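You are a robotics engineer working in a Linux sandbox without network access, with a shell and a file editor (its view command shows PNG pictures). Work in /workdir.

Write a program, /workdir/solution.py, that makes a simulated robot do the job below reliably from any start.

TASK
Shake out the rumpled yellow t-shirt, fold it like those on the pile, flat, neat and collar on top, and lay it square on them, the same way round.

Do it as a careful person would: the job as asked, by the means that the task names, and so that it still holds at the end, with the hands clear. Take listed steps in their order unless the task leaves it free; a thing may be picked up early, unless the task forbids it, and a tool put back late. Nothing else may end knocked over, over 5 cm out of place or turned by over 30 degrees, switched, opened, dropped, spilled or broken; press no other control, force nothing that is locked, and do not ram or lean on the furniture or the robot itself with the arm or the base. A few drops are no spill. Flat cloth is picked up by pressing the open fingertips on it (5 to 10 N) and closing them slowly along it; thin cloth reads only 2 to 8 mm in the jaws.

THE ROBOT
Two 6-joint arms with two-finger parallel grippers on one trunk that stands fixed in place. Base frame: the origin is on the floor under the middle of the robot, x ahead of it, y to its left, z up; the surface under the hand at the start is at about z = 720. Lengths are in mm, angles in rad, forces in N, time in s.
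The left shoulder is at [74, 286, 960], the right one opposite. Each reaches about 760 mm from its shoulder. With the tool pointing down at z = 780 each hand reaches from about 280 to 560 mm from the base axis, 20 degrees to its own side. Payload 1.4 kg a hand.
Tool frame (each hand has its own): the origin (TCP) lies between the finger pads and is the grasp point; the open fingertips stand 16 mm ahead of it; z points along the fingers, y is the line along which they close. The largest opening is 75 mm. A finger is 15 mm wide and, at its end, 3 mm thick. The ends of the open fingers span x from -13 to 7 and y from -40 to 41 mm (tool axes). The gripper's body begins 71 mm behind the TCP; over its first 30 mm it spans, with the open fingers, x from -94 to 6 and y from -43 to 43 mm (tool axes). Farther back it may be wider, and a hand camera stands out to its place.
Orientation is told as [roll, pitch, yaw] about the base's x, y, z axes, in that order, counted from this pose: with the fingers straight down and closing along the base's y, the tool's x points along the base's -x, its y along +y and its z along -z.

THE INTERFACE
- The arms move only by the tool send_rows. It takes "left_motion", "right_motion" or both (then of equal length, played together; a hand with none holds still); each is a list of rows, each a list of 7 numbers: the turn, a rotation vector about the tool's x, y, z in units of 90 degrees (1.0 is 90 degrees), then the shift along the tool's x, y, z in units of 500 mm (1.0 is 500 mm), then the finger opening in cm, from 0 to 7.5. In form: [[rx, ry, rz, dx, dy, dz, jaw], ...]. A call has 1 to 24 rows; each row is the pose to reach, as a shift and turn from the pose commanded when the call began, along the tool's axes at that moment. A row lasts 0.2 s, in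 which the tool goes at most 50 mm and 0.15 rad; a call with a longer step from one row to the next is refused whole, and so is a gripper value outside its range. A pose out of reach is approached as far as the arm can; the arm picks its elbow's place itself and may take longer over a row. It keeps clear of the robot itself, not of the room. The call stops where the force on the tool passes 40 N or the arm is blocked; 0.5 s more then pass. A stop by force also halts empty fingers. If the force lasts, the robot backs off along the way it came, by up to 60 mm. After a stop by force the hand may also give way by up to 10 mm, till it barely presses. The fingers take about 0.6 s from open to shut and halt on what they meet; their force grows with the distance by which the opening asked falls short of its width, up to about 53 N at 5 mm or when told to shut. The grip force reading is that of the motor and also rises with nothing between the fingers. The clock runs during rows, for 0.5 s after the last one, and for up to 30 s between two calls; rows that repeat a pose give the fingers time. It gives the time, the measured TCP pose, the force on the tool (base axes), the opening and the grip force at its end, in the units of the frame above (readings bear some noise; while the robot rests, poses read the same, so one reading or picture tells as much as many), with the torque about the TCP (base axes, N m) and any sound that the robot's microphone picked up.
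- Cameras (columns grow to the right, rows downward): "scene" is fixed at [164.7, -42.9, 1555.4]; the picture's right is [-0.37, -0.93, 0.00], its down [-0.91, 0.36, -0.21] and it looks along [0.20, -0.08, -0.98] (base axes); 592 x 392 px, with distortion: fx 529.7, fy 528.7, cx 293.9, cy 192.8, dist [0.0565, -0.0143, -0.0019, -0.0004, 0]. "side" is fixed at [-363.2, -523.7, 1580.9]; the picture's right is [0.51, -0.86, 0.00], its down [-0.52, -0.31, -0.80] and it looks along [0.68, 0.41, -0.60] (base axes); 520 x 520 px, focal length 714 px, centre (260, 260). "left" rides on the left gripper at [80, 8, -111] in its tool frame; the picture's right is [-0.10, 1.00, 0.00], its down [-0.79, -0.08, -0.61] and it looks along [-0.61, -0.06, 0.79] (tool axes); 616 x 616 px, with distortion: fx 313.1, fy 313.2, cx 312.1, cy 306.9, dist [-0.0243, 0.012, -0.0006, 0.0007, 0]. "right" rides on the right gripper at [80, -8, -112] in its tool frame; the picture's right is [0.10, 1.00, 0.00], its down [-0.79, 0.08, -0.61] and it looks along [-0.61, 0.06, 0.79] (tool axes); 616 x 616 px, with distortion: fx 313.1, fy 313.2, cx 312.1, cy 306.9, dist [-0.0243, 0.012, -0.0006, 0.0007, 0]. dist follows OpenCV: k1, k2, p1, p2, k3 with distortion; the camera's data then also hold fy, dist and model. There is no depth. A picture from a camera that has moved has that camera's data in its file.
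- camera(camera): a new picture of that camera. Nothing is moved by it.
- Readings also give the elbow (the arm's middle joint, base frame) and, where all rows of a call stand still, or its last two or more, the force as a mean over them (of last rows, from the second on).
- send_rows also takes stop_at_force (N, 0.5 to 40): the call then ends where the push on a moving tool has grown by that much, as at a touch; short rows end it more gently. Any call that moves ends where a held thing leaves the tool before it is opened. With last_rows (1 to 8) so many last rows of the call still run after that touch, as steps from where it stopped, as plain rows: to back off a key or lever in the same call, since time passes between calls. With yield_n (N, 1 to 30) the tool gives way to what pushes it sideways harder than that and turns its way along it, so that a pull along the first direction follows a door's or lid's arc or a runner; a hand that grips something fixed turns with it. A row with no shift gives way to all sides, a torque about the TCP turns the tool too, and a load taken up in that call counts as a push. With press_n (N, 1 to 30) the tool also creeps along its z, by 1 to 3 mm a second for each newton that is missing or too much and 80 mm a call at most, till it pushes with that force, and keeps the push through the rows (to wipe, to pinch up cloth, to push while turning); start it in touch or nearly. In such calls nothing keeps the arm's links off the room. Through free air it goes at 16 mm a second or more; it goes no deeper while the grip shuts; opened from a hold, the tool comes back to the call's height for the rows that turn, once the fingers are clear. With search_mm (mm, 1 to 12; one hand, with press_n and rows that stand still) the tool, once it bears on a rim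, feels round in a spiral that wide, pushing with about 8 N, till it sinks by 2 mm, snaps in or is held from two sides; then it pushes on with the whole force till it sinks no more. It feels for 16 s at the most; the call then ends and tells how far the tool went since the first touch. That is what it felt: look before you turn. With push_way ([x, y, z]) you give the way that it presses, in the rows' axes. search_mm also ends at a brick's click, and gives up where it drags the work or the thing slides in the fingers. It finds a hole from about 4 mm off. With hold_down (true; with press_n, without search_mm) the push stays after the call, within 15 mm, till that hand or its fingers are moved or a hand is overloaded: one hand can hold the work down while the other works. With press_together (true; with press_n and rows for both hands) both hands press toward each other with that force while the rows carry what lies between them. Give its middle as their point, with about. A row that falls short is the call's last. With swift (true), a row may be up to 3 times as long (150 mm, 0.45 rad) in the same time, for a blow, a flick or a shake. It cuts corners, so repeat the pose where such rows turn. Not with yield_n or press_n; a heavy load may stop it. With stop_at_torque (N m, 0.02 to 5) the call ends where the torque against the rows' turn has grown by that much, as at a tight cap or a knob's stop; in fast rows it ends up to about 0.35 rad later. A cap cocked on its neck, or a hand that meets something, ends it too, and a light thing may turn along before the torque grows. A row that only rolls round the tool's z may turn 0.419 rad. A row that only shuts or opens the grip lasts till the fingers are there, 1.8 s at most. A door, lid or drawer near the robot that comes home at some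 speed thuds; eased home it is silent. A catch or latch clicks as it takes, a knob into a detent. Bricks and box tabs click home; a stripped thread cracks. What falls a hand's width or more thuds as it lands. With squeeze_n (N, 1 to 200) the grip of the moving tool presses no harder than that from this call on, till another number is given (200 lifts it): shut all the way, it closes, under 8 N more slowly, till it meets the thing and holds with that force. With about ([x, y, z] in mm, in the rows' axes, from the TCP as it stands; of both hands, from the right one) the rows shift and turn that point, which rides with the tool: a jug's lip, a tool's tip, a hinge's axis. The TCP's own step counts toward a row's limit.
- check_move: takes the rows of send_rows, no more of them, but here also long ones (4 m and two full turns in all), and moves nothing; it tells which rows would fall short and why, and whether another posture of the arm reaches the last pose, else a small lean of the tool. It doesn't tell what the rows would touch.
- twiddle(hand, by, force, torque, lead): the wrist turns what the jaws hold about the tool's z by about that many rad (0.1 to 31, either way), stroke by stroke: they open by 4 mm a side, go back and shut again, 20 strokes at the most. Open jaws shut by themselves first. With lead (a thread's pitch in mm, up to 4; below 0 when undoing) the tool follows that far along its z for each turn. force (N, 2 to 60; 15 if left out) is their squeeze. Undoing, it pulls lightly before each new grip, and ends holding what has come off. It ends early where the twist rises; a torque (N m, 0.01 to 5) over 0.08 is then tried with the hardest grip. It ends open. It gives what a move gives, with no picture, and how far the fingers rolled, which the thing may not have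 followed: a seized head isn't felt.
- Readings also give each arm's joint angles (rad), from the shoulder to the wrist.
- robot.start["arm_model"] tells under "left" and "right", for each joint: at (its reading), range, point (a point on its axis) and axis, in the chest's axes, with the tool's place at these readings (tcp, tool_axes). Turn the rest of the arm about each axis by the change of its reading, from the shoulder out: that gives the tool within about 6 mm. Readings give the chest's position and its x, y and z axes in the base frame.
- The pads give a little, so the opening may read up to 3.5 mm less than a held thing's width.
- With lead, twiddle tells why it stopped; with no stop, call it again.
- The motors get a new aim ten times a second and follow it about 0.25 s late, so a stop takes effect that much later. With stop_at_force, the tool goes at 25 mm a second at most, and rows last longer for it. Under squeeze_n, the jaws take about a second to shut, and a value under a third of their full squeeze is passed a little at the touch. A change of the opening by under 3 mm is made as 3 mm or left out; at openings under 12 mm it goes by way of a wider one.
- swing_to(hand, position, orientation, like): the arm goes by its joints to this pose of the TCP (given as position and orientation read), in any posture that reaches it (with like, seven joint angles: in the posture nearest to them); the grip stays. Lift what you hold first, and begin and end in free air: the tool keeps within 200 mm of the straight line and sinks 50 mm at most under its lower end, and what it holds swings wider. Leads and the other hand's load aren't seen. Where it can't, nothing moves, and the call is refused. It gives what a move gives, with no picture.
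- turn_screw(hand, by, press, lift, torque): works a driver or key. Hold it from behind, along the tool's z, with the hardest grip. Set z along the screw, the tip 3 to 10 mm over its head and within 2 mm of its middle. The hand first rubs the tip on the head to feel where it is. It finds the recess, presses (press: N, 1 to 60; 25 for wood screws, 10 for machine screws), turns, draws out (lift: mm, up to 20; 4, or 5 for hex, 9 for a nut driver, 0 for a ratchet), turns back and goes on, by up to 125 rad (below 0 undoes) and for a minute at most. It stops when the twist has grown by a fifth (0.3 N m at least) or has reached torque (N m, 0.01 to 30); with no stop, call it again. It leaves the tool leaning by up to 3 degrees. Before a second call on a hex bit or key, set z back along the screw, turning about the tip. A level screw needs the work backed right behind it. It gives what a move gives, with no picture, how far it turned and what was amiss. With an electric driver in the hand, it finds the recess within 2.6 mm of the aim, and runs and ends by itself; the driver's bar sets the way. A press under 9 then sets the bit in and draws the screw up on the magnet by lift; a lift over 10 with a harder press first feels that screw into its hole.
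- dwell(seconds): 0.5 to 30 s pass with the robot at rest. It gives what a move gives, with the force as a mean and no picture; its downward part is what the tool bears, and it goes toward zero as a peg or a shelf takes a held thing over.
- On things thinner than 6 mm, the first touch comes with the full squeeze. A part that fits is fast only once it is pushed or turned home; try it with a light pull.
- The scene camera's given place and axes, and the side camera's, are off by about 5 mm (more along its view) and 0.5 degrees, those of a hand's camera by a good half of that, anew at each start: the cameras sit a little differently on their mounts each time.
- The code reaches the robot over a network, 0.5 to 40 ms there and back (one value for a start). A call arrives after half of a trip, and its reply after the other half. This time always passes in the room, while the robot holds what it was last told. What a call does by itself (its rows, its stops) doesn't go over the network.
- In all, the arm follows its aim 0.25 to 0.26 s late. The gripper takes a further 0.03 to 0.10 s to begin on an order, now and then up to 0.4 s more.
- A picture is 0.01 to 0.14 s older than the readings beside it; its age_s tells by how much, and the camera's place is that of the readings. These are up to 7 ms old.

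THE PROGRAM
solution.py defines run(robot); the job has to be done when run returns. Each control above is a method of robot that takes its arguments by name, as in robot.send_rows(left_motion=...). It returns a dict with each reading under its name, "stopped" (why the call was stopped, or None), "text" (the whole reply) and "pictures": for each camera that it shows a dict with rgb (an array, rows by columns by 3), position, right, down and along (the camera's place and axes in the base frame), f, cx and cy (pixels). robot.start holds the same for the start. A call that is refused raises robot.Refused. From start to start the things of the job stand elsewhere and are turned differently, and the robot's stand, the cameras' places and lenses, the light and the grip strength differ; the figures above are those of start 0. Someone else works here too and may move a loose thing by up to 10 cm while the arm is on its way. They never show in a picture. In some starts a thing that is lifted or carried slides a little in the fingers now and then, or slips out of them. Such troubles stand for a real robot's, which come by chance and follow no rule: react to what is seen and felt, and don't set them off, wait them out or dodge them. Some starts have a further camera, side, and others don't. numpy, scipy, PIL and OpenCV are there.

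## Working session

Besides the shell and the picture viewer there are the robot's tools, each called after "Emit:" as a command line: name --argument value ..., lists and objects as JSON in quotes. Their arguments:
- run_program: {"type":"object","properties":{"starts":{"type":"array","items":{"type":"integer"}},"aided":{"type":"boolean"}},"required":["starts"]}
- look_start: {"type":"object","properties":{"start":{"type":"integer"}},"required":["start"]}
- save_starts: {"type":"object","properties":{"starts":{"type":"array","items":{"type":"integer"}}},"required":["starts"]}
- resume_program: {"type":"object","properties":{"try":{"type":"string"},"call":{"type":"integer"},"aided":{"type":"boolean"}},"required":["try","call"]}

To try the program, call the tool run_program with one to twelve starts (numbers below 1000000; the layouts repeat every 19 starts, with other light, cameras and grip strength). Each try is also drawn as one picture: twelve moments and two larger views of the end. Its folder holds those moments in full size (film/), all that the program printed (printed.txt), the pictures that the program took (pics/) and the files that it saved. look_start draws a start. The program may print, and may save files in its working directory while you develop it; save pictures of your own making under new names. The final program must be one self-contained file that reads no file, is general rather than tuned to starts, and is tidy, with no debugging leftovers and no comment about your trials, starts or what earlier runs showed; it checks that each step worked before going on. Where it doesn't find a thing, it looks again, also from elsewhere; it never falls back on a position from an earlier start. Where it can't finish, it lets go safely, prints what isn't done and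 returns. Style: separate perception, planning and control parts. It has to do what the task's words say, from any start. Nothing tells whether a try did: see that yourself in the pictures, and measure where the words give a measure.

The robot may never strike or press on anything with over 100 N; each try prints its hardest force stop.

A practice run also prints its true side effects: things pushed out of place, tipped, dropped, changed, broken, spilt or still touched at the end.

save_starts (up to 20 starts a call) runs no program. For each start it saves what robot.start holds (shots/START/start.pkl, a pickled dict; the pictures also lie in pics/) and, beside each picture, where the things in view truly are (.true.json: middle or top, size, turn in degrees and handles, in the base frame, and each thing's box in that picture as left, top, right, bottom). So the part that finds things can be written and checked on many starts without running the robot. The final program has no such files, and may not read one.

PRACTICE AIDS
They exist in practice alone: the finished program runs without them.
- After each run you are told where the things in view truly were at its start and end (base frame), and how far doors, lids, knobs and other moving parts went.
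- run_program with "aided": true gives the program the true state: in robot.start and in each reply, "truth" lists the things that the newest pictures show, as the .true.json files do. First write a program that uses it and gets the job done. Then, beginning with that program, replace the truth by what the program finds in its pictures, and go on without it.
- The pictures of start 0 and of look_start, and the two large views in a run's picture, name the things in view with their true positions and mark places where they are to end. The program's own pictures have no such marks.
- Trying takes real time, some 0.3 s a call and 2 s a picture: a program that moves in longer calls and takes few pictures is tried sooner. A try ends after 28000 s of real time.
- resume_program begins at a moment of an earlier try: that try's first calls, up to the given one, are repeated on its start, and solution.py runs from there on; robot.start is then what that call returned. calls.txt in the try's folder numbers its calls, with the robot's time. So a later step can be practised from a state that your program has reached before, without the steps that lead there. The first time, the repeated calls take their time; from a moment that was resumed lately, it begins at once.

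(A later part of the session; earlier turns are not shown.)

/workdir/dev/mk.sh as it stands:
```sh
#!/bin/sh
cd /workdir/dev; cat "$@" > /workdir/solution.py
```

```bash
cd /workdir; ls; ls runs | tail -20; cd src; wc -l *.py; cat mk.sh; cat x1.py
```

```text
__pycache__
dev
m1.png
m2.png
pics
runs
shots
solution.py
src
start0
015_start121
015_start124
015_start125
015_start126
015_start128
015_start129
015_start130
015_start131
016_start133
016_start134
016_start135
016_start136
016_start138
016_start139
016_start142
016_start143
016_start144
016_start148
016_start149
016_start150
   65 a_head.py
  188 b_see.py
  110 c_reach.py
  145 d_arms.py
  257 e_job.py
   52 fake.py
    9 v1.py
   24 x1.py
   76 z_dev.py
  926 total
#!/bin/bash
cd /workdir/src; cat a_head.py b_see.py c_reach.py d_arms.py e_job.py "$@" > /workdir/solution.py; python3 -m pyflakes /workdir/solution.py 2>/dev/null | head; python3 -m py_compile /workdir/solution.py && wc -l /workdir/solution.py

import os
def widths(view, tag):
    cloth = max(view.large_patches(), key=np.count_nonzero); fl = flower_place(view, cloth, 20)
    P = view.points(cloth, 12); top = P[:, 0].max()
    log('  W', tag, 'flower', None if fl is None else fl.round(), [(d, round(P[np.abs(P[:, 0] - top + d) < 5, 1].max() - (fl[1] if fl is not None else 0)), round(P[np.abs(P[:, 0] - top + d) < 5, 1].min() - (fl[1] if fl is not None else 0))) for d in (40, 70, 110, 150, 190)])
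def _run(robot):
    n = int(os.getcwd().split('/')[-1][:3]) - BASE
    job = Job(robot); arms = job.arms; job.pile = Frame(371, -388, 0)
    view, cloth = job.see_shirt(); lie = read_lie(view, cloth); widths(view, 'strip')
    U, stages = VAR[n]; log('V', U, stages)
    line = lie.frame.moved(U + lie.flower[0] - FLOWER_U); spread = 58
    for hand in HANDS:
        arms.pinch(hand, line.at(0, SIDE[hand] * spread), line.yaw - 90 * SIDE[hand], SIDE[hand] * SPLAY * line.axes[1], opening=55, height=8)
    grips = {hand: (0, line.local(arms.state(hand)[0][:2])[1]) for hand in HANDS}
    for part in stages:
        arms.move({hand: [(point(Frame(x, line.origin[1] + dy, 0).place(grips[hand]), z), -90 * SIDE[hand], (0, SIDE[hand] * SPLAY)) for x, dy, z in part] for hand in HANDS}, step=30)
        for c in ('scene', 'left', 'right'): arms.look(c)
    arms.let_go(HANDS, (-1, 0)); widths(arms.look(), 'end')
BASE = 17
VAR = [
 (200, [[(450, 0, 70), (520, 0, 120), (610, 0, 120)], [(540, 0, 120), (420, 0, 100)], [(310, 0, 50), (255, 0, 28)]]),
 (200, [[(450, 0, 70), (520, 0, 120), (610, 0, 120)], [(610, -220, 120)], [(540, -205, 120), (420, -200, 100)], [(310, -200, 50), (255, -200, 28)]]),
]
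```

```bash
cd /workdir/src; cat a_head.py d_arms.py c_reach.py
```

```text
"""Fold the yellow t-shirt like those on the pile and lay it square on them.

The shirt is shaken out and laid front up, collar away from the robot. Both
sides are folded under along their length. The pile is slid within reach of
both hands, the strip is taken at its half line and drawn over the pile's far
edge, which turns the hem half under, and the pile is slid back to its place.

Lengths are in mm and angles in degrees unless noted. On the shirt, u runs from
the hem to the collar and v from the centre line to the left.
"""
import cv2
import numpy as np
from scipy import ndimage, optimize
from scipy.spatial.transform import Rotation

TABLE_Z = 720
HANDS = ("left", "right")
SIDE = {"left": 1, "right": -1}

# The garment's pattern in (u, v), and the pile of two folded ones.
HALF_OUTLINE = [(0, 166.5), (257, 167), (247, 204), (338, 260), (408, 145), (440, 63), (451, 55), (437, 20)]
OUTLINE = np.array(HALF_OUTLINE + [(u, -v) for u, v in reversed(HALF_OUTLINE)])
FLOWER_U = 309
NECK_U = 436
PILE_LENGTH, PILE_WIDTH, PILE_HEIGHT = 229, 189, 42
PACKET_HEIGHT = 60
PILE_CORNERS = np.array([(u, side * v, height) for u, v in ((-113, 80), (-106, 86), (86, 94), (103, 55))
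                         for side in (1, -1) for height in (8, 36)], float)


class Failed(Exception):
    """A step did not work."""


def heading(yaw):
    return np.array([np.cos(np.radians(yaw)), np.sin(np.radians(yaw))])


def bearing(vector):
    return np.degrees(np.arctan2(vector[1], vector[0]))


def wrapped(angle):
    return (angle + 180) % 360 - 180


class Frame:
    """A place and a direction on the table."""

    def __init__(self, x, y, yaw):
        self.origin, self.yaw = np.array([x, y], float), wrapped(yaw)
        self.axes = np.array([heading(yaw), heading(yaw + 90)])

    def at(self, u, v=0):
        return self.place((u, v))

    def place(self, uv):
        return self.origin + np.asarray(uv, float) @ self.axes

    def local(self, xy):
        return (np.asarray(xy, float) - self.origin) @ self.axes.T

    def moved(self, u, v=0, turn=0):
        return Frame(*self.at(u, v), self.yaw + turn)


# ------------------------------------------------------------------- control

CLOTH_WIDTH = 1.2
ROWS_AHEAD_OF_FINGERS = 240


def point(xy, height):
    return np.r_[xy, TABLE_Z + height]


class Arms:
    """Both arms: remembers what was commanded and turns planned poses into rows."""

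    def __init__(self, robot):
        self.robot, self.reply = robot, robot.start
        self.command = {hand: self.measured(hand) for hand in HANDS}
        self.jaw = {hand: min(self.width(hand), 75) * (self.width(hand) > 14) for hand in HANDS}
        self.holding = set()

    def measured(self, hand):
        axes = Rotation.from_euler("xyz", self.reply[hand + "_orientation"]).as_matrix() @ FINGERS_DOWN
        return np.array(self.reply[hand + "_position"], float), axes

    def width(self, hand):
        return self.reply[hand + "_grip_width"]

    def state(self, hand):
        """The commanded (tip, yaw, lean)."""
        tcp, axes = self.command[hand]
        return (tcp + TIP_AHEAD * axes[:, 2], *yaw_and_lean(axes))

    def tip(self, hand):
        """Where the fingertips are read to be."""
        tcp, axes = self.measured(hand)
        return tcp + TIP_AHEAD * axes[:, 2]

    def look(self, camera="scene"):
        return TopView(self.robot.camera(camera=camera)["pictures"][camera], ROWS_AHEAD_OF_FINGERS * (camera in HANDS))

    def rows(self, hand, poses):
        tcp, axes = self.command[hand]
        return [np.r_[Rotation.from_matrix(axes.T @ turned).as_rotvec() / (np.pi / 2),
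                      axes.T @ (place - tcp) / 500, self.jaw[hand] / 10].tolist() for place, turned in poses]

    def can_reach(self, hand, tip, yaw, lean):
        poses = [tool_pose(hand, place, yaw, feasible_lean(hand, place, yaw, lean, True)) for place in (tip + [0, 0, 45], tip)]
        return "short" not in self.robot.check_move(**{hand + "_motion": self.rows(hand, poses)})["text"]

    def play(self, poses, **options):
        """Runs through the poses; fails if the arms are stopped, end far off or lose the cloth."""
        if not options.get("swift"):
            poses = subdivided(self.command, poses)
        for first in range(0, len(next(iter(poses.values()))), 24):
            part = {hand: poses[hand][first:first + 24] for hand in poses}
            self.reply = self.robot.send_rows(**{hand + "_motion": self.rows(hand, part[hand]) for hand in part}, **options)
            lagging = [hand for hand in part if np.linalg.norm(self.measured(hand)[0] - part[hand][-1][0]) > 35]
            for hand in part:
                cut_short = self.reply["stopped"] or "short" in self.reply["text"]
                self.command[hand] = self.measured(hand) if cut_short else part[hand][-1]
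            if any(self.width(hand) < CLOTH_WIDTH / 2 for hand in self.holding):
                raise Failed("the cloth slipped from the fingers")
            if self.reply["stopped"]:
                raise Failed(f"the arms were stopped: {self.reply['stopped']}")
            if lagging and "press_n" not in options:
                raise Failed(f"the {lagging[0]} hand did not get to its place")

    def move(self, ways, step=48, level=False, pause=0):
        """Leads each hand through its list of (tip, yaw, lean), step mm to the row."""
        poses = plan_poses({hand: self.state(hand) for hand in ways}, ways, step, level)
        self.play({hand: poses[hand] + poses[hand][-1:] * pause for hand in poses})

    def shifted(self, hand, *shifts):
        """Way points at these shifts from where the hand is, turned as it is."""
        tip, yaw, lean = self.state(hand)
        return [(tip + shift, yaw, lean) for shift in shifts]

    def set_jaws(self, hands, opening):
        self.jaw.update({hand: opening for hand in hands})
        self.holding -= set(hands)
        self.play({hand: [self.command[hand]] for hand in hands})

    def press(self, hand, force):
        """Lowers the hand until it bears on what is under it."""
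        down = (self.command[hand][1].T @ [0, 0, -1]).tolist()
        for _ in range(3):
            self.play({hand: [self.command[hand]] * 4}, press_n=force, push_way=down)
            if self.reply[hand + "_wrist_force"][2] > 0.4 * force:
                return

    def rise(self, hand, height):
        """Lifts the hand after a press, and takes over the height that the press has left it at."""
        tcp, axes = self.command[hand]
        self.play({hand: [(tcp + [0, 0, height * share], axes) for share in (1 / 3, 2 / 3, 1)]})
        tcp, axes = self.command[hand]
        self.command[hand] = (np.r_[tcp[:2], self.measured(hand)[0][2] + 2], axes)

    def hover(self, hand, xy, yaw, lean=(0, 0), opening=50, height=4):
        """Brings the open hand over a place where it is to pinch."""
        self.jaw[hand] = opening
        lean = feasible_lean(hand, point(xy, height), yaw, lean, level=True)
        self.move({hand: [(point(xy, height + 45), yaw, lean)]})

    def pinch(self, hand, xy, yaw, lean=(0, 0), opening=50, height=4, retreat=(0, 0)):
        """Presses the open fingertips on the cloth, closes them and lifts a little; each new try is further by retreat."""
        for attempt in range(3):
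            place = xy + attempt * np.asarray(retreat)
            if self.jaw[hand] != opening or np.linalg.norm(self.state(hand)[0] - point(place, height + 45)) > 3:
                self.hover(hand, place, yaw, lean, opening, height)
            self.move({hand: [(point(place, height), yaw, lean)]}, step=25, level=True)
            self.press(hand, 10)
            self.set_jaws([hand], 0)
            self.rise(hand, 24)
            if self.width(hand) > CLOTH_WIDTH:
                self.holding.add(hand)
                return
            self.set_jaws([hand], opening)
        raise Failed(f"the {hand} hand could not pinch the cloth")

    def let_go(self, hands, way_out):
        """Opens, draws the fingers out of the cloth along way_out and parks."""
        self.set_jaws(hands, 30)
        out = np.asarray(way_out)
        self.move({hand: self.shifted(hand, np.r_[14 * out, 10], np.r_[18 * out + [0, 8 * SIDE[hand]], 80]) + [parked(hand)]
                   for hand in hands})

    def park(self, hands=HANDS):
        """Takes the hands up and aside, out of the scene camera's view of the work."""
        away = [hand for hand in hands if np.linalg.norm(self.state(hand)[0] - parked(hand)[0]) > 20]
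        if away:
            self.move({hand: self.shifted(hand, [0, 0, max(0, 840 - self.state(hand)[0][2])]) + [parked(hand)] for hand in away})

    def withdraw(self):
        """Lets go of whatever is held, low over the table, and parks one hand after the other."""
        held, self.holding = [hand for hand in HANDS if hand in self.holding], set()
        if held:
            self.move({hand: self.shifted(hand, [0, 0, min(0, TABLE_Z + 90 - self.state(hand)[0][2])]) for hand in held}, step=35)
        self.set_jaws(HANDS, 50)
        for hand in sorted(HANDS, key=lambda hand: -self.state(hand)[0][0]):
            self.park([hand])


def parked(hand):
    return np.array([330.0, 420 * SIDE[hand], 885]), 20 * SIDE[hand], (0, 0)


# ------------------------------------------------------- planning: hand poses
# A hand's pose is told by its fingertips' place, its yaw and its lean, which is
# a vector in degrees that points the way the wrist is tipped from upright.

FINGERS_DOWN = np.diag([-1.0, 1.0, -1.0])
TIP_AHEAD = 16
HAND_HULL = np.array([[100, 0, -112], [100, 0, -150], [-94, 43, -87], [-94, -43, -87],
                      [6, 43, -87], [6, -43, -87], [-90, 0, -200], [0, 0, -200]], float)
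LEAN_STEPS = np.array(sorted(np.mgrid[-90:91:2, -90:91:2].reshape(2, -1).T.tolist(), key=lambda l: np.hypot(*l)), float)


def attitude(yaw, lean):
    lean = np.radians(lean)
    tilt = Rotation.from_rotvec(np.stack([-lean[..., 1], lean[..., 0], 0 * lean[..., 0]], -1))
    return tilt.as_matrix() @ Rotation.from_euler("z", yaw, degrees=True).as_matrix() @ FINGERS_DOWN


def yaw_and_lean(axes):
    up = -axes[:, 2]
    out = np.hypot(*up[:2])
    lean = np.degrees(np.arctan2(out, up[2])) * up[:2] / max(out, 1e-9)
    upright = (attitude(0, lean) @ FINGERS_DOWN).T @ axes @ FINGERS_DOWN
    return bearing(upright[:2, 0]), lean


def arm_margin(hand, tip, axes):
    """How far inside its reach and joint ranges the arm is, and the roll of its wrist (rad)."""
    upper_arm, forearm = 264, 252.2
    x, z = axes[..., :, 0], axes[..., :, 2]
    wrist = tip - 182.3 * z - 44 * x - [60, SIDE[hand] * 300, 960]
    radius = np.hypot(wrist[..., 0], wrist[..., 1])
    outward = wrist * [1, 1, 0] / radius[..., None]
    z_outward = (z * outward).sum(-1)
    pitch = np.arctan2(z_outward, z[..., 2]) % (2 * np.pi)
    out, up = radius - 20 - 74 * np.sin(pitch), wrist[..., 2] - 74 * np.cos(pitch)
    span = np.hypot(out, up)
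    elbow = np.arccos(np.clip((span ** 2 - upper_arm ** 2 - forearm ** 2) / (2 * upper_arm * forearm), -1, 1))
    shoulder = np.arctan2(out, up) - np.arctan2(forearm * np.sin(elbow), upper_arm + forearm * np.cos(elbow))
    bend = pitch - shoulder - elbow - 0.24
    unrolled = outward * np.cos(pitch)[..., None] - np.sin(pitch)[..., None] * [0, 0, 1]
    roll = np.arctan2((np.cross(unrolled, x) * z).sum(-1), (unrolled * x).sum(-1))
    joints = np.minimum.reduce([1.47 - np.abs(bend), 2.75 - elbow, shoulder + 1.45, 1.95 - shoulder,
                                np.hypot(z_outward, z[..., 2]) - 0.2])
    return np.minimum(506 - span, 200 * joints), roll


def pose_margin(hand, tip, axes):
    """Positive where the arm reaches the pose and the hand is clear of the table and the robot's base."""
    hull = tip + np.einsum("...ij,kj->...ki", axes, HAND_HULL)
    clear = np.minimum(hull[..., 2] - TABLE_Z - 18, np.maximum(hull[..., 0] - 167, hull[..., 2] - 885)).min(-1)
    return np.minimum(arm_margin(hand, tip, axes)[0], clear)


def feasible_lean(hand, tip, yaw, lean, level=False):
    """The lean nearest to the wished one that can be reached; with level, both fingertips stay equally high."""
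    lean = np.array(lean, float)
    if pose_margin(hand, tip, attitude(yaw, lean)) >= 0:
        return lean
    leans = lean + (np.outer(sorted(range(-90, 91), key=abs), heading(yaw)) if level else LEAN_STEPS)
    leans = leans[np.hypot(*leans.T) < 85]
    margins = pose_margin(hand, tip, attitude(yaw, leans))
    return leans[np.argmax(np.minimum(margins, 0))]


def tool_pose(hand, tip, yaw, lean):
    """The TCP and the tool's axes, with the roll kept within the wrist's range."""
    axes = attitude(yaw, lean)
    for _ in range(3):
        roll = arm_margin(hand, tip, axes)[1]
        axes = axes @ Rotation.from_euler("z", np.clip(roll, -1.97, 1.97) - roll).as_matrix()
    return tip - TIP_AHEAD * axes[:, 2], axes


def turn_between(first, second):
    return Rotation.from_matrix(second @ first.T).as_rotvec()


def plan_poses(starts, ways, step, level):
    """Tool poses that lead each hand from its (tip, yaw, lean) through its way points, in step with the other."""
    poses = {hand: [] for hand in ways}
    for goals in zip(*ways.values()):
        ends = {hand: (tip, yaw, feasible_lean(hand, tip, yaw, lean, level)) for hand, (tip, yaw, lean) in zip(ways, goals)}
        count = 1
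        for hand, end in ends.items():
            shift = np.linalg.norm(tool_pose(hand, *starts[hand])[0] - tool_pose(hand, *end)[0])
            turn = np.hypot(end[1] - starts[hand][1], np.linalg.norm(end[2] - starts[hand][2]))
            count = max(count, int(np.ceil(max(shift / step, turn / 8))))
        for hand, end in ends.items():
            for share in np.arange(1, count) / count:
                tip, yaw, lean = (a + share * (b - a) for a, b in zip(starts[hand], end))
                poses[hand].append(tool_pose(hand, tip, yaw, feasible_lean(hand, tip, yaw, lean)))
            poses[hand].append(tool_pose(hand, *end))
        starts = ends
    return poses


def subdivided(starts, poses):
    """The same poses, with more put in wherever a step is too long for one row."""
    rows = {hand: [] for hand in poses}
    for goals in zip(*poses.values()):
        steps = {hand: (p - starts[hand][0], turn_between(starts[hand][1], axes)) for hand, (p, axes) in zip(poses, goals)}
        count = max(int(max(np.linalg.norm(shift) / 49.5, np.linalg.norm(turn) / 0.148)) + 1 for shift, turn in steps.values())
        for hand, (shift, turn) in steps.items():
            p, axes = starts[hand]
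            rows[hand] += [(p + share * shift, Rotation.from_rotvec(share * turn).as_matrix() @ axes)
                           for share in np.arange(1, count + 1) / count]
        starts = dict(zip(poses, goals))
    return rows
```

```bash
cd /workdir/src; cat e_job.py z_dev.py v1.py
```

```text
# ---------------------------------------------------------- planning: the job

FOLD_AT_HEM, FOLD_AT_NECK = 84, 84
STRIP_WIDTH = 174
INWARD = {"near": 115, "far": 115}
FIRST_FOLD_Y = 170
NEAREST_X, FARTHEST_X = 255, 612
HALF_LINE_U = 215
SWING_X, SWING_HEIGHT = 610, 105
PILE_X = 345
PUSH_LEAN = 18
SPLAY = 28


def next_stretch(pile, goal, way):
    """The pile's frame after the next push, and how far from the middle of its side to push it."""
    ahead, aside = goal.origin - pile.origin
    stretches = np.ceil(abs(aside) / 135)
    aside /= stretches
    ahead = np.clip(ahead / max(stretches - 0.6, 1), -0.7 * abs(aside), 0.7 * abs(aside))
    turn = np.clip(wrapped(goal.yaw - pile.yaw), -0.1 * abs(aside), 0.1 * abs(aside))
    end = Frame(*(pile.origin + (ahead, aside)), pile.yaw + turn)
    du, dv = pile.moved(0, 0, turn / 2).local(end.origin)
    return end, np.clip((way * 80 ** 2 * np.radians(turn) - PILE_WIDTH / 2 * du) / abs(dv), -60, 60)


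class Job:
    def __init__(self, robot):
        self.arms = Arms(robot)
        self.home = self.pile = None
        self.pile_corners = PILE_CORNERS
        self.hem_x = 210

    # Looking

    def find_pile(self):
        """Looks for the pile with the right hand's camera, from one place after another."""
        near = [] if self.pile is None else [self.pile.origin + [-40, -30]]
        for xy in near + [(330, -420), (330, -280), (420, -520), (450, -330), (330, -120)]:
            self.arms.move({"right": [(point(xy, 165), -20, (0, 0))]})
            view = self.arms.look("right")
            fits = [(*fit_pile(view, patch), flower_place(view, patch, PILE_HEIGHT)) for patch in view.large_patches()]
            piles = [pile for pile, misfit, seen, flower in fits if misfit < 0.1 and seen > 0.4 and abs(pile.yaw) < 35
                     and flower is not None and np.linalg.norm(pile.local(flower)) < 45]
            if piles:
                self.pile = min(piles, key=lambda pile: pile.origin[1])
                return
        raise Failed("the pile was not found")

    def see_shirt(self):
        """The scene's view with the hands aside, and the shirt's cloth in it."""
        self.arms.park()
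        view = self.arms.look()
        return view, cloth_beside(view, self.pile)

    def approach(self, cloth, hand, *where, **how):
        """Brings a hand over its pinch; tells whether the shirt still lies as it was seen."""
        self.arms.hover(hand, *where, **how)
        return not has_moved(cloth, self.arms.look())

    # Folding the sides

    def take(self, shirt, cloth, spots, opening=50):
        """Pinches the shirt at a (u, v) for each hand, in that order; returns where it is held, or None if it has moved."""
        arms, first = self.arms, next(iter(spots))
        if not self.approach(cloth, first, shirt.place(spots[first]), shirt.yaw, opening=opening):
            return None
        for hand, (u, v) in spots.items():
            arms.pinch(hand, shirt.at(u, v), shirt.yaw, opening=opening, retreat=6 * np.sign(220 - u) * shirt.axes[0])
            if hand == first and np.ptp([v for _, v in spots.values()]) < 100:
                arms.move({hand: [(point(arms.state(hand)[0][:2], 16), shirt.yaw, (0, 30 * SIDE[hand]))]}, step=30)
        self.leans = {hand: arms.state(hand)[2] for hand in HANDS}
        return {hand: shirt.local(arms.state(hand)[0][:2]) for hand in HANDS}

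    def fold_line(self, shirt, side, at_hem, at_neck):
        """Both ends of a side's fold line, as far as they are in reach: the hand of that side takes the far end."""
        far, near = HANDS[::side]
        u_near = max(42, NEAREST_X - shirt.at(0, side * at_hem)[0])
        while u_near < 120 and not self.arms.can_reach(near, point(shirt.at(u_near, side * at_hem), 2), shirt.yaw, (0, 0)):
            u_near += 8
        return {near: (u_near, side * at_hem), far: (min(400, FARTHEST_X - shirt.at(0, side * at_neck)[0]), side * at_neck)}

    def draw_to(self, lie, cloth, goal):
        """Draws the spread shirt over the table by the edge that faces the goal."""
        shirt = lie.frame
        ahead, aside = shirt.local(goal.at(220)) - (220, 0)
        if abs(aside) > 1.5 * abs(ahead):
            spots = self.fold_line(shirt, int(np.sign(aside)), 120, 120)
        else:
            spots = {hand: (380 if ahead > 0 else 42, 105 * SIDE[hand]) for hand in HANDS}
        grips = self.take(shirt, cloth, spots, opening=38)
        if grips is not None:
            self.carry_fold_line(grips, [(goal, 0, 16)], 20)
            self.arms.let_go(HANDS, (0, 0))

    def carry_fold_line(self, grips, stages, step):
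        """Moves the held fold line through stages of (shirt frame, shift to the left, height)."""
        self.arms.move({hand: [(point(shirt.place(grips[hand] + [0, shift[grips[hand][0] > 220 and 1 or 0] if isinstance(shift, tuple) else shift]), height), shirt.yaw, self.leans[hand])
                               for shirt, shift, height in stages] for hand in HANDS}, step=step)

    def release_fold_line(self, shirt, side):
        arms, outward = self.arms, side * shirt.axes[1]
        for hand in HANDS[::side]:
            tip, yaw, lean = arms.state(hand)
            arms.move({hand: [(tip + np.r_[4 * outward, -3], yaw, (lean[0], 12 * side))]})
            arms.let_go([hand], outward)

    def shake_and_fold_left(self, lie, cloth):
        """Lifts the shirt by its left fold line, shakes it out and lays it down with that side under."""
        grips = self.take(lie.frame, cloth, self.fold_line(lie.frame, 1, FOLD_AT_HEM, FOLD_AT_NECK))
        if grips is None:
            return
        shirt, goal = lie.frame, Frame(self.hem_x, FIRST_FOLD_Y - FOLD_AT_HEM, 0)
        hang = min(shirt.at(220)[1] - goal.origin[1] - 150, -215)
        shake = [(goal, hang + 30, 220), (goal, hang, 195)] * 3
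        self.carry_fold_line(grips, [(shirt, -30, 100), (shirt, -110, 195), (goal, hang, 205)] + shake, 40)
        self.carry_fold_line(grips, [(goal, hang + 20, 170), (goal, -34, 35), (goal, -4, 20)], 30)
        self.release_fold_line(goal, 1)

    def fold_right(self, lie, cloth):
        """Lifts the right fold line until that side hangs free, and lays it back with that side under."""
        at_hem, at_neck = (STRIP_WIDTH / 2 + 0.5 * (STRIP_WIDTH / 2 - lie.fold_at(u)) for u in (45, 400))
        grips = self.take(lie.frame, cloth, self.fold_line(lie.frame, -1, at_hem, at_neck))
        if grips is None:
            return
        shirt = lie.frame
        self.carry_fold_line(grips, [(shirt, 25, 80), (shirt, 80, 138), (shirt, (INWARD["near"], INWARD["far"]), 158)], 40)
        self.carry_fold_line(grips, [(shirt, (INWARD["near"] * 0.5, INWARD["far"] * 0.5), 85), (shirt, 20, 40), (shirt, 4, 20)], 30)
        self.release_fold_line(shirt, -1)

    # Sliding the pile

    def pushing_pose(self, pile, way, offset, gap, height):
        """The right hand's pose beside the pile, for a push to the left (way 1) or right (way -1)."""
        return (point(pile.at(offset, -way * (PILE_WIDTH / 2 + gap)), height), pile.yaw - 93 * way,
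                -way * PUSH_LEAN * pile.axes[1])

    def sight_pile(self, way):
        """Measures the pile from close by, with the hand over the side on which it pushes."""
        for _ in range(3):
            self.arms.move({"right": [self.pushing_pose(self.pile, way, 0, 22, 95)]})
            view = self.arms.look("right")
            pile, misfit, seen = fit_pile(view, view.patch_near(self.pile.origin), self.pile_corners, self.pile)
            if misfit > 0.2 or seen < 0.12:
                raise Failed("the pile was not seen from close by")
            off, self.pile = np.linalg.norm(pile.origin - self.pile.origin), pile
            if off < 35:
                return

    def slide_pile(self, goal):
        """Pushes the pile sideways to the goal by its lower shirt, and measures it after each stretch."""
        arms, way = self.arms, int(np.sign(goal.origin[1] - self.pile.origin[1]))
        arms.jaw["right"] = 75
        for _ in range(6):
            self.sight_pile(way)
            self.home = self.home or self.pile
            if way * (goal.origin[1] - self.pile.origin[1]) < 18:
                return
            end, offset = next_stretch(self.pile, goal, way)
            arms.move({"right": [self.pushing_pose(self.pile, way, offset, 22, z) for z in (70, 12)]}, step=40)
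            arms.move({"right": [self.pushing_pose(pile, way, offset, 0, 12) for pile in (self.pile, end)]}, step=20)
            self.pile = end
            arms.move({"right": [self.pushing_pose(end, way, offset, 22, z) for z in (12, 70)]}, step=40)
        raise Failed("the pile does not slide")

    def fetch_pile(self, lie):
        """Slides the pile up to the strip, where both hands reach it."""
        beside = min(lie.frame.at(u, -lie.fold_at(u))[1] for u in (50, 290)) - PILE_WIDTH / 2 - 28
        for _ in range(2):
            if self.pile.origin[1] < beside - 45:
                self.slide_pile(Frame(PILE_X, beside, 3))
            self.arms.park()
            view = self.arms.look()
            self.pile, misfit, seen = fit_pile(view, view.patch_near(self.pile.at(0, -40)), expected=self.pile)
            if misfit < 0.12 and seen > 0.3 and self.pile.origin[1] > beside - 45:
                return
            self.find_pile()
        raise Failed("the pile could not be slid up to the shirt")

    def return_pile(self):
        """Slides the pile back to where it stood."""
        self.slide_pile(self.home)
        if np.linalg.norm(self.pile.origin - self.home.origin) > 40:
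            raise Failed("the pile is not back in its place")

    # The last fold

    def fold_onto_pile(self, lie, cloth):
        """Takes the strip at its half line and draws it over the pile's far edge."""
        arms, pile = self.arms, self.pile
        line = lie.frame.moved(HALF_LINE_U + lie.flower[0] - FLOWER_U)
        spread = max(lie.fold_at(HALF_LINE_U) - 32, 52)
        where = {hand: (line.at(0, SIDE[hand] * spread), line.yaw - 90 * SIDE[hand], SIDE[hand] * SPLAY * line.axes[1])
                 for hand in HANDS}
        if not self.approach(cloth, "left", *where["left"], opening=55, height=8):
            return False
        for hand in HANDS:
            arms.pinch(hand, *where[hand], opening=55, height=8, retreat=-5 * SIDE[hand] * line.axes[1])
        grips = {hand: (0, line.local(arms.state(hand)[0][:2])[1]) for hand in HANDS}

        def carry(stages, step):
            arms.move({hand: [(point(frame.place(grips[hand]), height), frame.yaw - 90 * SIDE[hand],
                               SIDE[hand] * SPLAY * frame.axes[1]) for frame, height in stages] for hand in HANDS}, step=step)

        swing_x = np.clip(pile.origin[0] + 255, SWING_X, SWING_X + 25)
        lift = SWING_HEIGHT + np.clip(pile.origin[0] + 255 - swing_x, 0, 40)
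        behind = pile.moved(swing_x - pile.origin[0])
        out = line.moved(swing_x - line.origin[0])
        carry([(line.moved(40), 0.6 * lift), (line.moved(110), lift), (out, lift), (behind.moved(0, -20), lift)], 30)
        arms.look()
        carry([(behind.moved(-70, -8), lift), (pile.moved(20), min(lift, 105)), (pile.moved(-45), 85),
               (pile.moved(-75), 76), (pile.moved(23 - PILE_LENGTH / 2), 70)], 25)
        arms.let_go(HANDS, -pile.axes[0])
        return True

    # The whole

    def advance(self):
        """Does the step that the shirt's state calls for; tells whether the shirt is on the pile."""
        view, cloth = self.see_shirt()
        lie = read_lie(view, cloth)
        if lie is None:
            raise Failed("the shirt is rumpled")
        if lie.folds == 0:
            self.hem_x = np.clip(table_edge(view) - 15, 210, 232)
            goal = Frame(self.hem_x, np.clip(lie.frame.origin[1], -70, 35), 0)
            if np.abs(goal.local(lie.frame.place([(0, 0), (NECK_U, 0)])) - [(0, 0), (NECK_U, 0)]).max(0) @ (1, 0) > 25 or abs(lie.frame.origin[1] - goal.origin[1]) > 20:
                self.draw_to(lie, cloth, goal)
            else:
                self.shake_and_fold_left(lie, cloth)
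        elif lie.folds == 1:
            self.fold_right(lie, cloth)
        else:
            self.fetch_pile(lie)
            return self.fold_onto_pile(lie, cloth)
        return False

    def do(self):
        self.arms.park()
        self.find_pile()
        for _ in range(7):
            if self.advance():
                break
        view = self.arms.look()
        self.pile_corners = Packet(view, view.patch_near(self.pile.origin), self.pile).corners
        self.return_pile()
        self.arms.park()


def run(robot):
    job = Job(robot)
    try:
        job.do()
    except Failed as trouble:
        print("Not done:", trouble)
        job.arms.withdraw()


# ======================= development harness (not part of the final program)
import builtins, time, traceback, functools
_log = open('log.txt', 'w'); _T0 = time.time(); _N = [0]; _STEP = ['start']
def log(*a):
    s = ' '.join(' '.join(str(x) for x in a).replace('. ', ' ').replace('.]', ']').split()).replace('[ ', '[')
    builtins.print(s, file=_log); _log.flush()
def print(*a): builtins.print(*a); log('PRINT', *a)
Frame.__repr__ = lambda s: f'F({s.origin[0]:.0f},{s.origin[1]:.0f},{s.yaw:.1f})'
if 'Lie' in globals(): Lie.__repr__ = lambda s: f'Lie{s.folds} {s.frame} {s.fold_distances.round()} m{s.misfit:.3f} fl{s.flower.round()}'
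class _Robot:
    def __init__(s, r): s._r = r; s.start = r.start; s.Refused = r.Refused
    def __getattr__(s, k):
        f = getattr(s._r, k)
        def g(**a):
            r = f(**a); _N[0] += 1
            if k == 'camera':
                t = r.get('truth') or []
                sh = [x for x in t if x['name'] == 'yellow t-shirt']; pl = [x for x in t if x['name'].startswith('folded')]
                log('PIC', _N[0], a['camera'], _STEP[-1], *(str([v for q, v in x.items() if q in ('centre', 'top_z', 'own_corners', 'neck', 'yaw')]).replace('.0', '').replace(', ', ',') for x in sh + pl))
            elif k == 'check_move':
                if 'short' in r['text']: log('  chk', r['text'][:140])
            else:
                ex = [l for l in r['text'].split('\n') if not l.startswith(('left_', 'right_', 'chest', 'time', 'left joints', 'right joints', 'stops so far'))]
                if ex: log('  !', _N[0], *([np.round(r[h+'_wrist_force']) for h in HANDS] if r.get('stopped') else []), ' '.join(ex).replace('hand out of reach, approached as far as the arm can', '')[:200])
            return r
        return g
def _say(s, tag, hs=HANDS):
    l = s.reply; o = f"  [{_N[0]}] t={l['time']:.0f} {tag}"
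    for h in hs:
        c, y, ln = s.state(h)
        o += f" |{h[0]} {s.tip(h).round()} y{y:.0f} l{ln.round()} d{(s.tip(h)-c).round()} F{np.round(l[h+'_wrist_force'])} w{l[h+'_grip_width']} {l[h+'_finger_force']:.0f}"
    log(o)
def _after(cls, name, fn):
    f = getattr(cls, name)
    def g(s, *a, **k):
        r = f(s, *a, **k); fn(s, r, *a, **k); return r
    setattr(cls, name, g)
_after(Arms, 'press', lambda s, r, h, *a: _say(s, 'press', [h]))
_after(Arms, 'rise', lambda s, r, h, *a: _say(s, 'rose', [h]))
_after(Arms, 'move', lambda s, r, ways, **k: _say(s, 'mv') if len(ways) == 2 and s.holding else None)
def _step(name):
    f = getattr(Job, name)
    def g(s, *a, **k):
        _STEP.append(name); log('>', _N[0], name, *[x for x in a if not isinstance(x, (np.ndarray, TopView, dict, list))], 'real', round(time.time() - _T0))
        try: return f(s, *a, **k)
        except Failed as e: log('FAILED', name, e); raise
        finally: _STEP.pop()
    setattr(Job, name, g)
for _n in list(vars(Job)):
    if not _n.startswith('_') and _n not in ('pushing_pose', 'carry_fold_line', 'approach', 'advance', 'do', 'take', 'fold_line', 'sight_pile', 'release_fold_line', 'carry'): _step(_n)
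def _logged(name, fmt):
    f = globals()[name]
    def g(*a, **k):
        r = f(*a, **k); log('  =', name, fmt(r)); return r
    globals()[name] = g
_logged('fit_pile', lambda r: f'{r[0]} m{r[1]:.3f} s{r[2]:.2f}'); _logged('read_lie', str); _logged('has_moved', str)
_P = Packet.__init__
def _pi(s, *a): _P(s, *a); log('  = packet', s.low.round(), s.high.round(), 'fl', s.flower if s.flower is None else s.flower.round(), 'sides', np.round(s.sides).tolist())
Packet.__init__ = _pi
_after(Arms, 'move', lambda s, r, ways, **k: _say(s, 'push', ['right']) if _STEP[-1] == 'slide_pile' and k.get('step') == 20 else None)
LAY = {(190,-64):0,(190,5):1,(197,-12):2,(203,20):3,(225,-43):4,(204,-15):5,(165,18):6,(171,-31):7,(234,-80):8,(205,-45):9,(170,10):10,(323,-92):11,(153,-40):12,(184,60):13,(162,-78):14,(165,61):15,(315,48):16,(228,99):17}
def layout(robot):
    t = [x for x in robot.start.get('truth', []) if x['name'] == 'yellow t-shirt']
    if not t: return -1
    c = np.mean(t[0]['own_corners'][:2], 0)[:2]; k = min(LAY, key=lambda k: np.hypot(*(c - k)))
    return LAY[k] if np.hypot(*(c - k)) < 4 else 18
_run = run
def run(robot):
    if 'setup' in globals(): setup(robot)
    try: _run(_Robot(robot))
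    except Exception: log(traceback.format_exc()); raise
    r = _Robot(robot); _STEP.append('end')
    for c in robot.start['pictures']:
        if c in ('scene', 'side'): r.camera(camera=c)

def setup(robot):
    global SWING_HEIGHT
    import os
    L = layout(robot)
    z, inw = {0:(90,0),1:(105,1),2:(120,1),3:(90,1),5:(105,0),6:(120,0),9:(105,1),10:(90,0),11:(105,1),15:(105,0),16:(105,0),17:(90,1)}.get(L,(105,0))
    SWING_HEIGHT = z
    if inw: INWARD.update(near=90, far=145)
    log('V', L, z, INWARD, os.getcwd())
```

```bash
cd /workdir/src; cat b_see.py
```

```text
# ---------------------------------------------------------------- perception

CELL = 2.0
MAP_CORNER = np.array([100.0, -720.0])
MAP_XY = MAP_CORNER + CELL * np.stack(np.mgrid[:400, :720], -1)


def project(picture, points):
    """Pixel places of points in the base frame; -10 where the camera cannot see them."""
    rays = points - np.asarray(picture["position"])
    depth = np.maximum(rays @ picture["along"], 1e-3)
    x, y = rays @ picture["right"] / depth, rays @ picture["down"] / depth
    k1, k2, p1, p2, k3 = picture.get("dist", np.zeros(5))
    r2 = x * x + y * y
    radial = 1 + k1 * r2 + k2 * r2 ** 2 + k3 * r2 ** 3
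    column = (x * radial + 2 * p1 * x * y + p2 * (r2 + 2 * x * x)) * picture["f"] + picture["cx"]
    row = (y * radial + 2 * p2 * x * y + p1 * (r2 + 2 * y * y)) * picture.get("fy", picture["f"]) + picture["cy"]
    return np.where((r2 < 2.2)[..., None], np.stack([column, row], -1), -10).astype(np.float32)


def opened(mask, size):
    return cv2.morphologyEx(mask.astype(np.uint8), cv2.MORPH_OPEN, np.ones((size, size))) > 0


def raster(polygon):
    """The map cells inside a polygon on the table."""
    cells = np.round((polygon - MAP_CORNER)[:, ::-1] / CELL * 16).astype(np.int32)
    return cv2.fillPoly(np.zeros(MAP_XY.shape[:2], np.uint8), [cells], 1, shift=4) > 0


class TopView:
    """A picture drawn onto the table's plane and sorted into shirt cloth, flower print and bare table.

    In the first clear_rows of the picture, no part of the robot can hide the cloth.
    """

    def __init__(self, picture, clear_rows=0):
        self.eye = np.asarray(picture["position"], float)
        pixels = project(picture, np.dstack([MAP_XY, np.full(MAP_XY.shape[:2], TABLE_Z + 3.0)]))
        smooth = cv2.GaussianBlur(picture["rgb"].astype(np.float32), (0, 0), 0.7)
        self.rgb = cv2.remap(smooth, pixels[..., 0], pixels[..., 1], cv2.INTER_LINEAR)
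        r, g, b = self.rgb.transpose(2, 0, 1)
        yellow = (r > 0.93 * g) & (g > 0.55 * r) & ((g - b > 0.36 * g + 6) | ((g > 240) & (g - b > 22)))
        yellow = opened(yellow, 3)
        purple = opened((b > 1.15 * g + 8) & (r > 1.04 * g + 3), 2)
        self.flower = purple & (ndimage.distance_transform_edt(~yellow) * CELL < 45)
        self.cloth = ndimage.binary_fill_holes(ndimage.binary_closing(yellow | self.flower, iterations=2))
        self.table = opened((g > 1.14 * r + 3) & (g > 0.95 * b), 2) & ~self.cloth
        clear = (pixels > 2).all(-1) & (pixels[..., 0] < smooth.shape[1] - 3) & (pixels[..., 1] < clear_rows)
        self.bare = self.table | (clear & ~self.cloth)
        self.patches, count = ndimage.label(opened(self.cloth, 5))
        self.areas = np.bincount(self.patches.ravel(), minlength=count + 1) * CELL ** 2
        self.areas[0] = 0

    def apparent(self, xy, height):
        """Where a point this high over the table shows on the map."""
        return self.eye[:2] + (xy - self.eye[:2]) / (1 - height / (self.eye[2] - TABLE_Z))

    def points(self, mask, height=0):
        """The places of the masked cells, taken to be this high over the table."""
        return self.eye[:2] + (MAP_XY[mask] - self.eye[:2]) * (1 - height / (self.eye[2] - TABLE_Z))

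    def large_patches(self):
        return [self.patches == label for label in np.nonzero(self.areas > 4000)[0]]

    def patch_near(self, xy):
        patches = self.large_patches()
        if not patches:
            raise Failed("no yellow cloth is in view")
        return min(patches, key=lambda patch: np.linalg.norm(MAP_XY[patch] - xy, axis=1).min())

    def fit(self, cloth, shape, guess, steps, penalty=lambda p: 0):
        """The parameters at which shape(parameters) covers most of the cloth and least of the table."""
        cost = self.bare.astype(np.float32) - cloth
        for scale in (1, 0.4, 0.4):
            simplex = np.vstack([guess, guess + scale * np.diag(steps)])
            guess = optimize.minimize(lambda p: cost[raster(shape(p))].sum() + penalty(p), guess, method="Nelder-Mead",
                                      options=dict(initial_simplex=simplex, xatol=0.3, fatol=2, maxfev=300)).x
        return guess

    def misfit(self, cloth, polygon):
        """The share of a polygon's area on which the picture disagrees with it."""
        inside = raster(polygon)
        wrong = opened(inside & self.bare, 3).sum() + opened(cloth & ~inside, 3).sum()
        return wrong / inside.sum()


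def convex(points):
    return cv2.convexHull(points.astype(np.float32))[:, 0].astype(float)


def silhouette(view, pile, corners=PILE_CORNERS):
    return convex(view.apparent(pile.place(corners[:, :2]), corners[:, 2:]))


def cloth_beside(view, pile):
    """The largest piece of cloth that is not part of the pile."""
    gap = ndimage.distance_transform_edt(~raster(silhouette(view, pile))) * CELL
    pieces = [patch & (gap > 25) if (patch & (gap == 0)).sum() > 200 else patch for patch in view.large_patches()]
    labels, _ = ndimage.label(opened(np.any(pieces + [gap < 0], 0), 5))
    areas = np.bincount(labels.ravel())[1:] * CELL ** 2
    if areas.max(initial=0) < 8000:
        raise Failed("the shirt was not found")
    return labels == 1 + areas.argmax()


def fit_pile(view, cloth, corners=PILE_CORNERS, expected=None):
    """The frame of the pile's middle, the misfit, and the share of the pile that is in view."""
    def shape(p):
        return silhouette(view, Frame(*p), corners)

    guess = np.r_[view.points(cloth, PILE_HEIGHT / 2).mean(0), 0] if expected is None else np.r_[expected.origin, expected.yaw]
    best = view.fit(cloth, shape, guess, (25, 25, 10))
    inside = raster(shape(best))
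    near = ndimage.binary_dilation(inside, iterations=12)
    return Frame(*best), view.misfit(cloth & near, shape(best)), (inside & cloth).sum() / inside.sum()


def flower_place(view, cloth, height=3):
    """The middle of the flower print, or None if too little of it shows."""
    petals = view.flower & cloth
    return view.points(petals, height).mean(0) if petals.sum() * CELL ** 2 > 1000 else None


def folded_outline(left=(300, 300), right=(300, 300)):
    """The outline with its sides folded away; each fold is given by its distance at hem and neck."""
    closed = np.vstack([OUTLINE, OUTLINE[:1]])
    along = np.linspace(0, len(OUTLINE), 12 * len(OUTLINE) + 1)
    u, v = (np.interp(along, np.arange(len(closed)), closed[:, k]) for k in (0, 1))
    return np.c_[u, np.clip(v, -np.interp(u, (0, NECK_U), right), np.interp(u, (0, NECK_U), left))]


class Lie:
    """How the shirt lies, front up, if it has this many of its sides folded under."""

    def __init__(self, view, cloth, flower, folds):
        def frame(p):
            return Frame(*p[:3]).moved(-FLOWER_U)

        def shape(p):
            return view.apparent(frame(p).place(folded_outline(*[p[3:]] * folds)), 3 * folds)

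        def off_flower(p):
            return (4, 4, 0.5)[folds] * np.sum((p[:2] - flower) ** 2)

        count = 5 if folds else 3
        guess = np.r_[flower, bearing(flower - view.points(cloth).mean(0)) * (folds != 1), 90, 90][:count]
        best = view.fit(cloth, shape, guess, (12, 12, 8, 15, 15)[:count], off_flower)
        self.folds, self.frame, self.misfit = folds, frame(best), view.misfit(cloth, shape(best))
        self.fold_distances, self.flower = best[3:], self.frame.local(flower)

    def fold_at(self, u):
        return np.interp(u, (0, NECK_U), self.fold_distances)


def read_lie(view, cloth):
    """The stage of folding that explains the picture, or None if the shirt is rumpled."""
    flower = flower_place(view, cloth, 6)
    if flower is None:
        return None
    lies = [Lie(view, cloth, flower, folds) for folds in range(3)]
    lies = [lie for lie in lies if np.all((lie.fold_distances > 58) & (lie.fold_distances < 120)) and lie.misfit < 0.08]
    return min(lies, key=lambda lie: lie.misfit, default=None)


class Packet:
    """The folded shirt on the pile, measured in the pile's frame."""

    def __init__(self, view, cloth, pile):
        uv = pile.local(view.points(opened(cloth, 3), PACKET_HEIGHT))
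        self.corners = np.vstack([PILE_CORNERS, np.insert(convex(uv), 2, PACKET_HEIGHT, axis=1)])
        self.low, self.high = uv.min(0), uv.max(0)
        flower = flower_place(view, cloth, PACKET_HEIGHT + 6)
        self.flower = None if flower is None else pile.local(flower)
        self.sides = [(uv[part, 1].max(), uv[part, 1].min()) for part in (uv[:, 0] < -60, np.abs(uv[:, 0]) < 30, uv[:, 0] > 50)]


def table_edge(view):
    """The x of the table's near edge, or of the nearest part of it that is in view."""
    columns = view.table.any(0)
    return np.percentile(MAP_XY[view.table.argmax(0)[columns], 0, 0], 15) - 12


def has_moved(cloth, now):
    """Whether cloth that was seen before shows as bare table now."""
    return opened(cloth & now.table, 4).sum() > 0.025 * cloth.sum()
```

Emit:
resume_program --try "016_start139" --call 66 --aided true

```text
start 139: the program ran to its end; ended at 141 s after 27 calls; force stops 0; side effects: none; picture: runs/017_start139/film.png
truly, at the start (base frame, mm): yellow t-shirt middle [396.0, 24.0, 722.0], its own corners (two of the hem, then the upper outer ends) [[161.0, 185.0, 722.0], [169.0, -148.0, 722.0], [517.0, -225.0, 723.0], [505.0, 279.0, 723.0]], the middle of its top edge [599.0, 29.0, 722.0], 100% lying open; folded yellow t-shirt middle [371.0, -388.0, 751.0], turned -89.0 degrees; folded yellow t-shirt middle [369.0, -385.0, 730.0], turned -91.0 degrees; checked tea towel middle [364.0, 460.0, 733.0], its own corners [[203.0, 354.0, 721.0], [487.0, 313.0, 721.0], [517.0, 566.0, 721.0], [240.0, 579.0, 721.0]], 48% lying open
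truly, at the end (base frame, mm): yellow t-shirt middle [329.0, 89.0, 734.0], its own corners (two of the hem, then the upper outer ends) [[407.0, 180.0, 725.0], [331.0, 44.0, 721.0], [390.0, 56.0, 721.0], [366.0, 61.0, 732.0]], the middle of its top edge [455.0, 95.0, 722.0], 33% lying open; folded yellow t-shirt middle [371.0, -388.0, 751.0], turned -89.0 degrees; checked tea towel middle [364.0, 460.0, 733.0], its own corners [[203.0, 354.0, 721.0], [487.0, 313.0, 721.0], [517.0, 566.0, 721.0], [240.0, 579.0, 721.0]], 48% lying open; folded yellow t-shirt middle [369.0, -385.0, 730.0], turned -91.0 degrees
```

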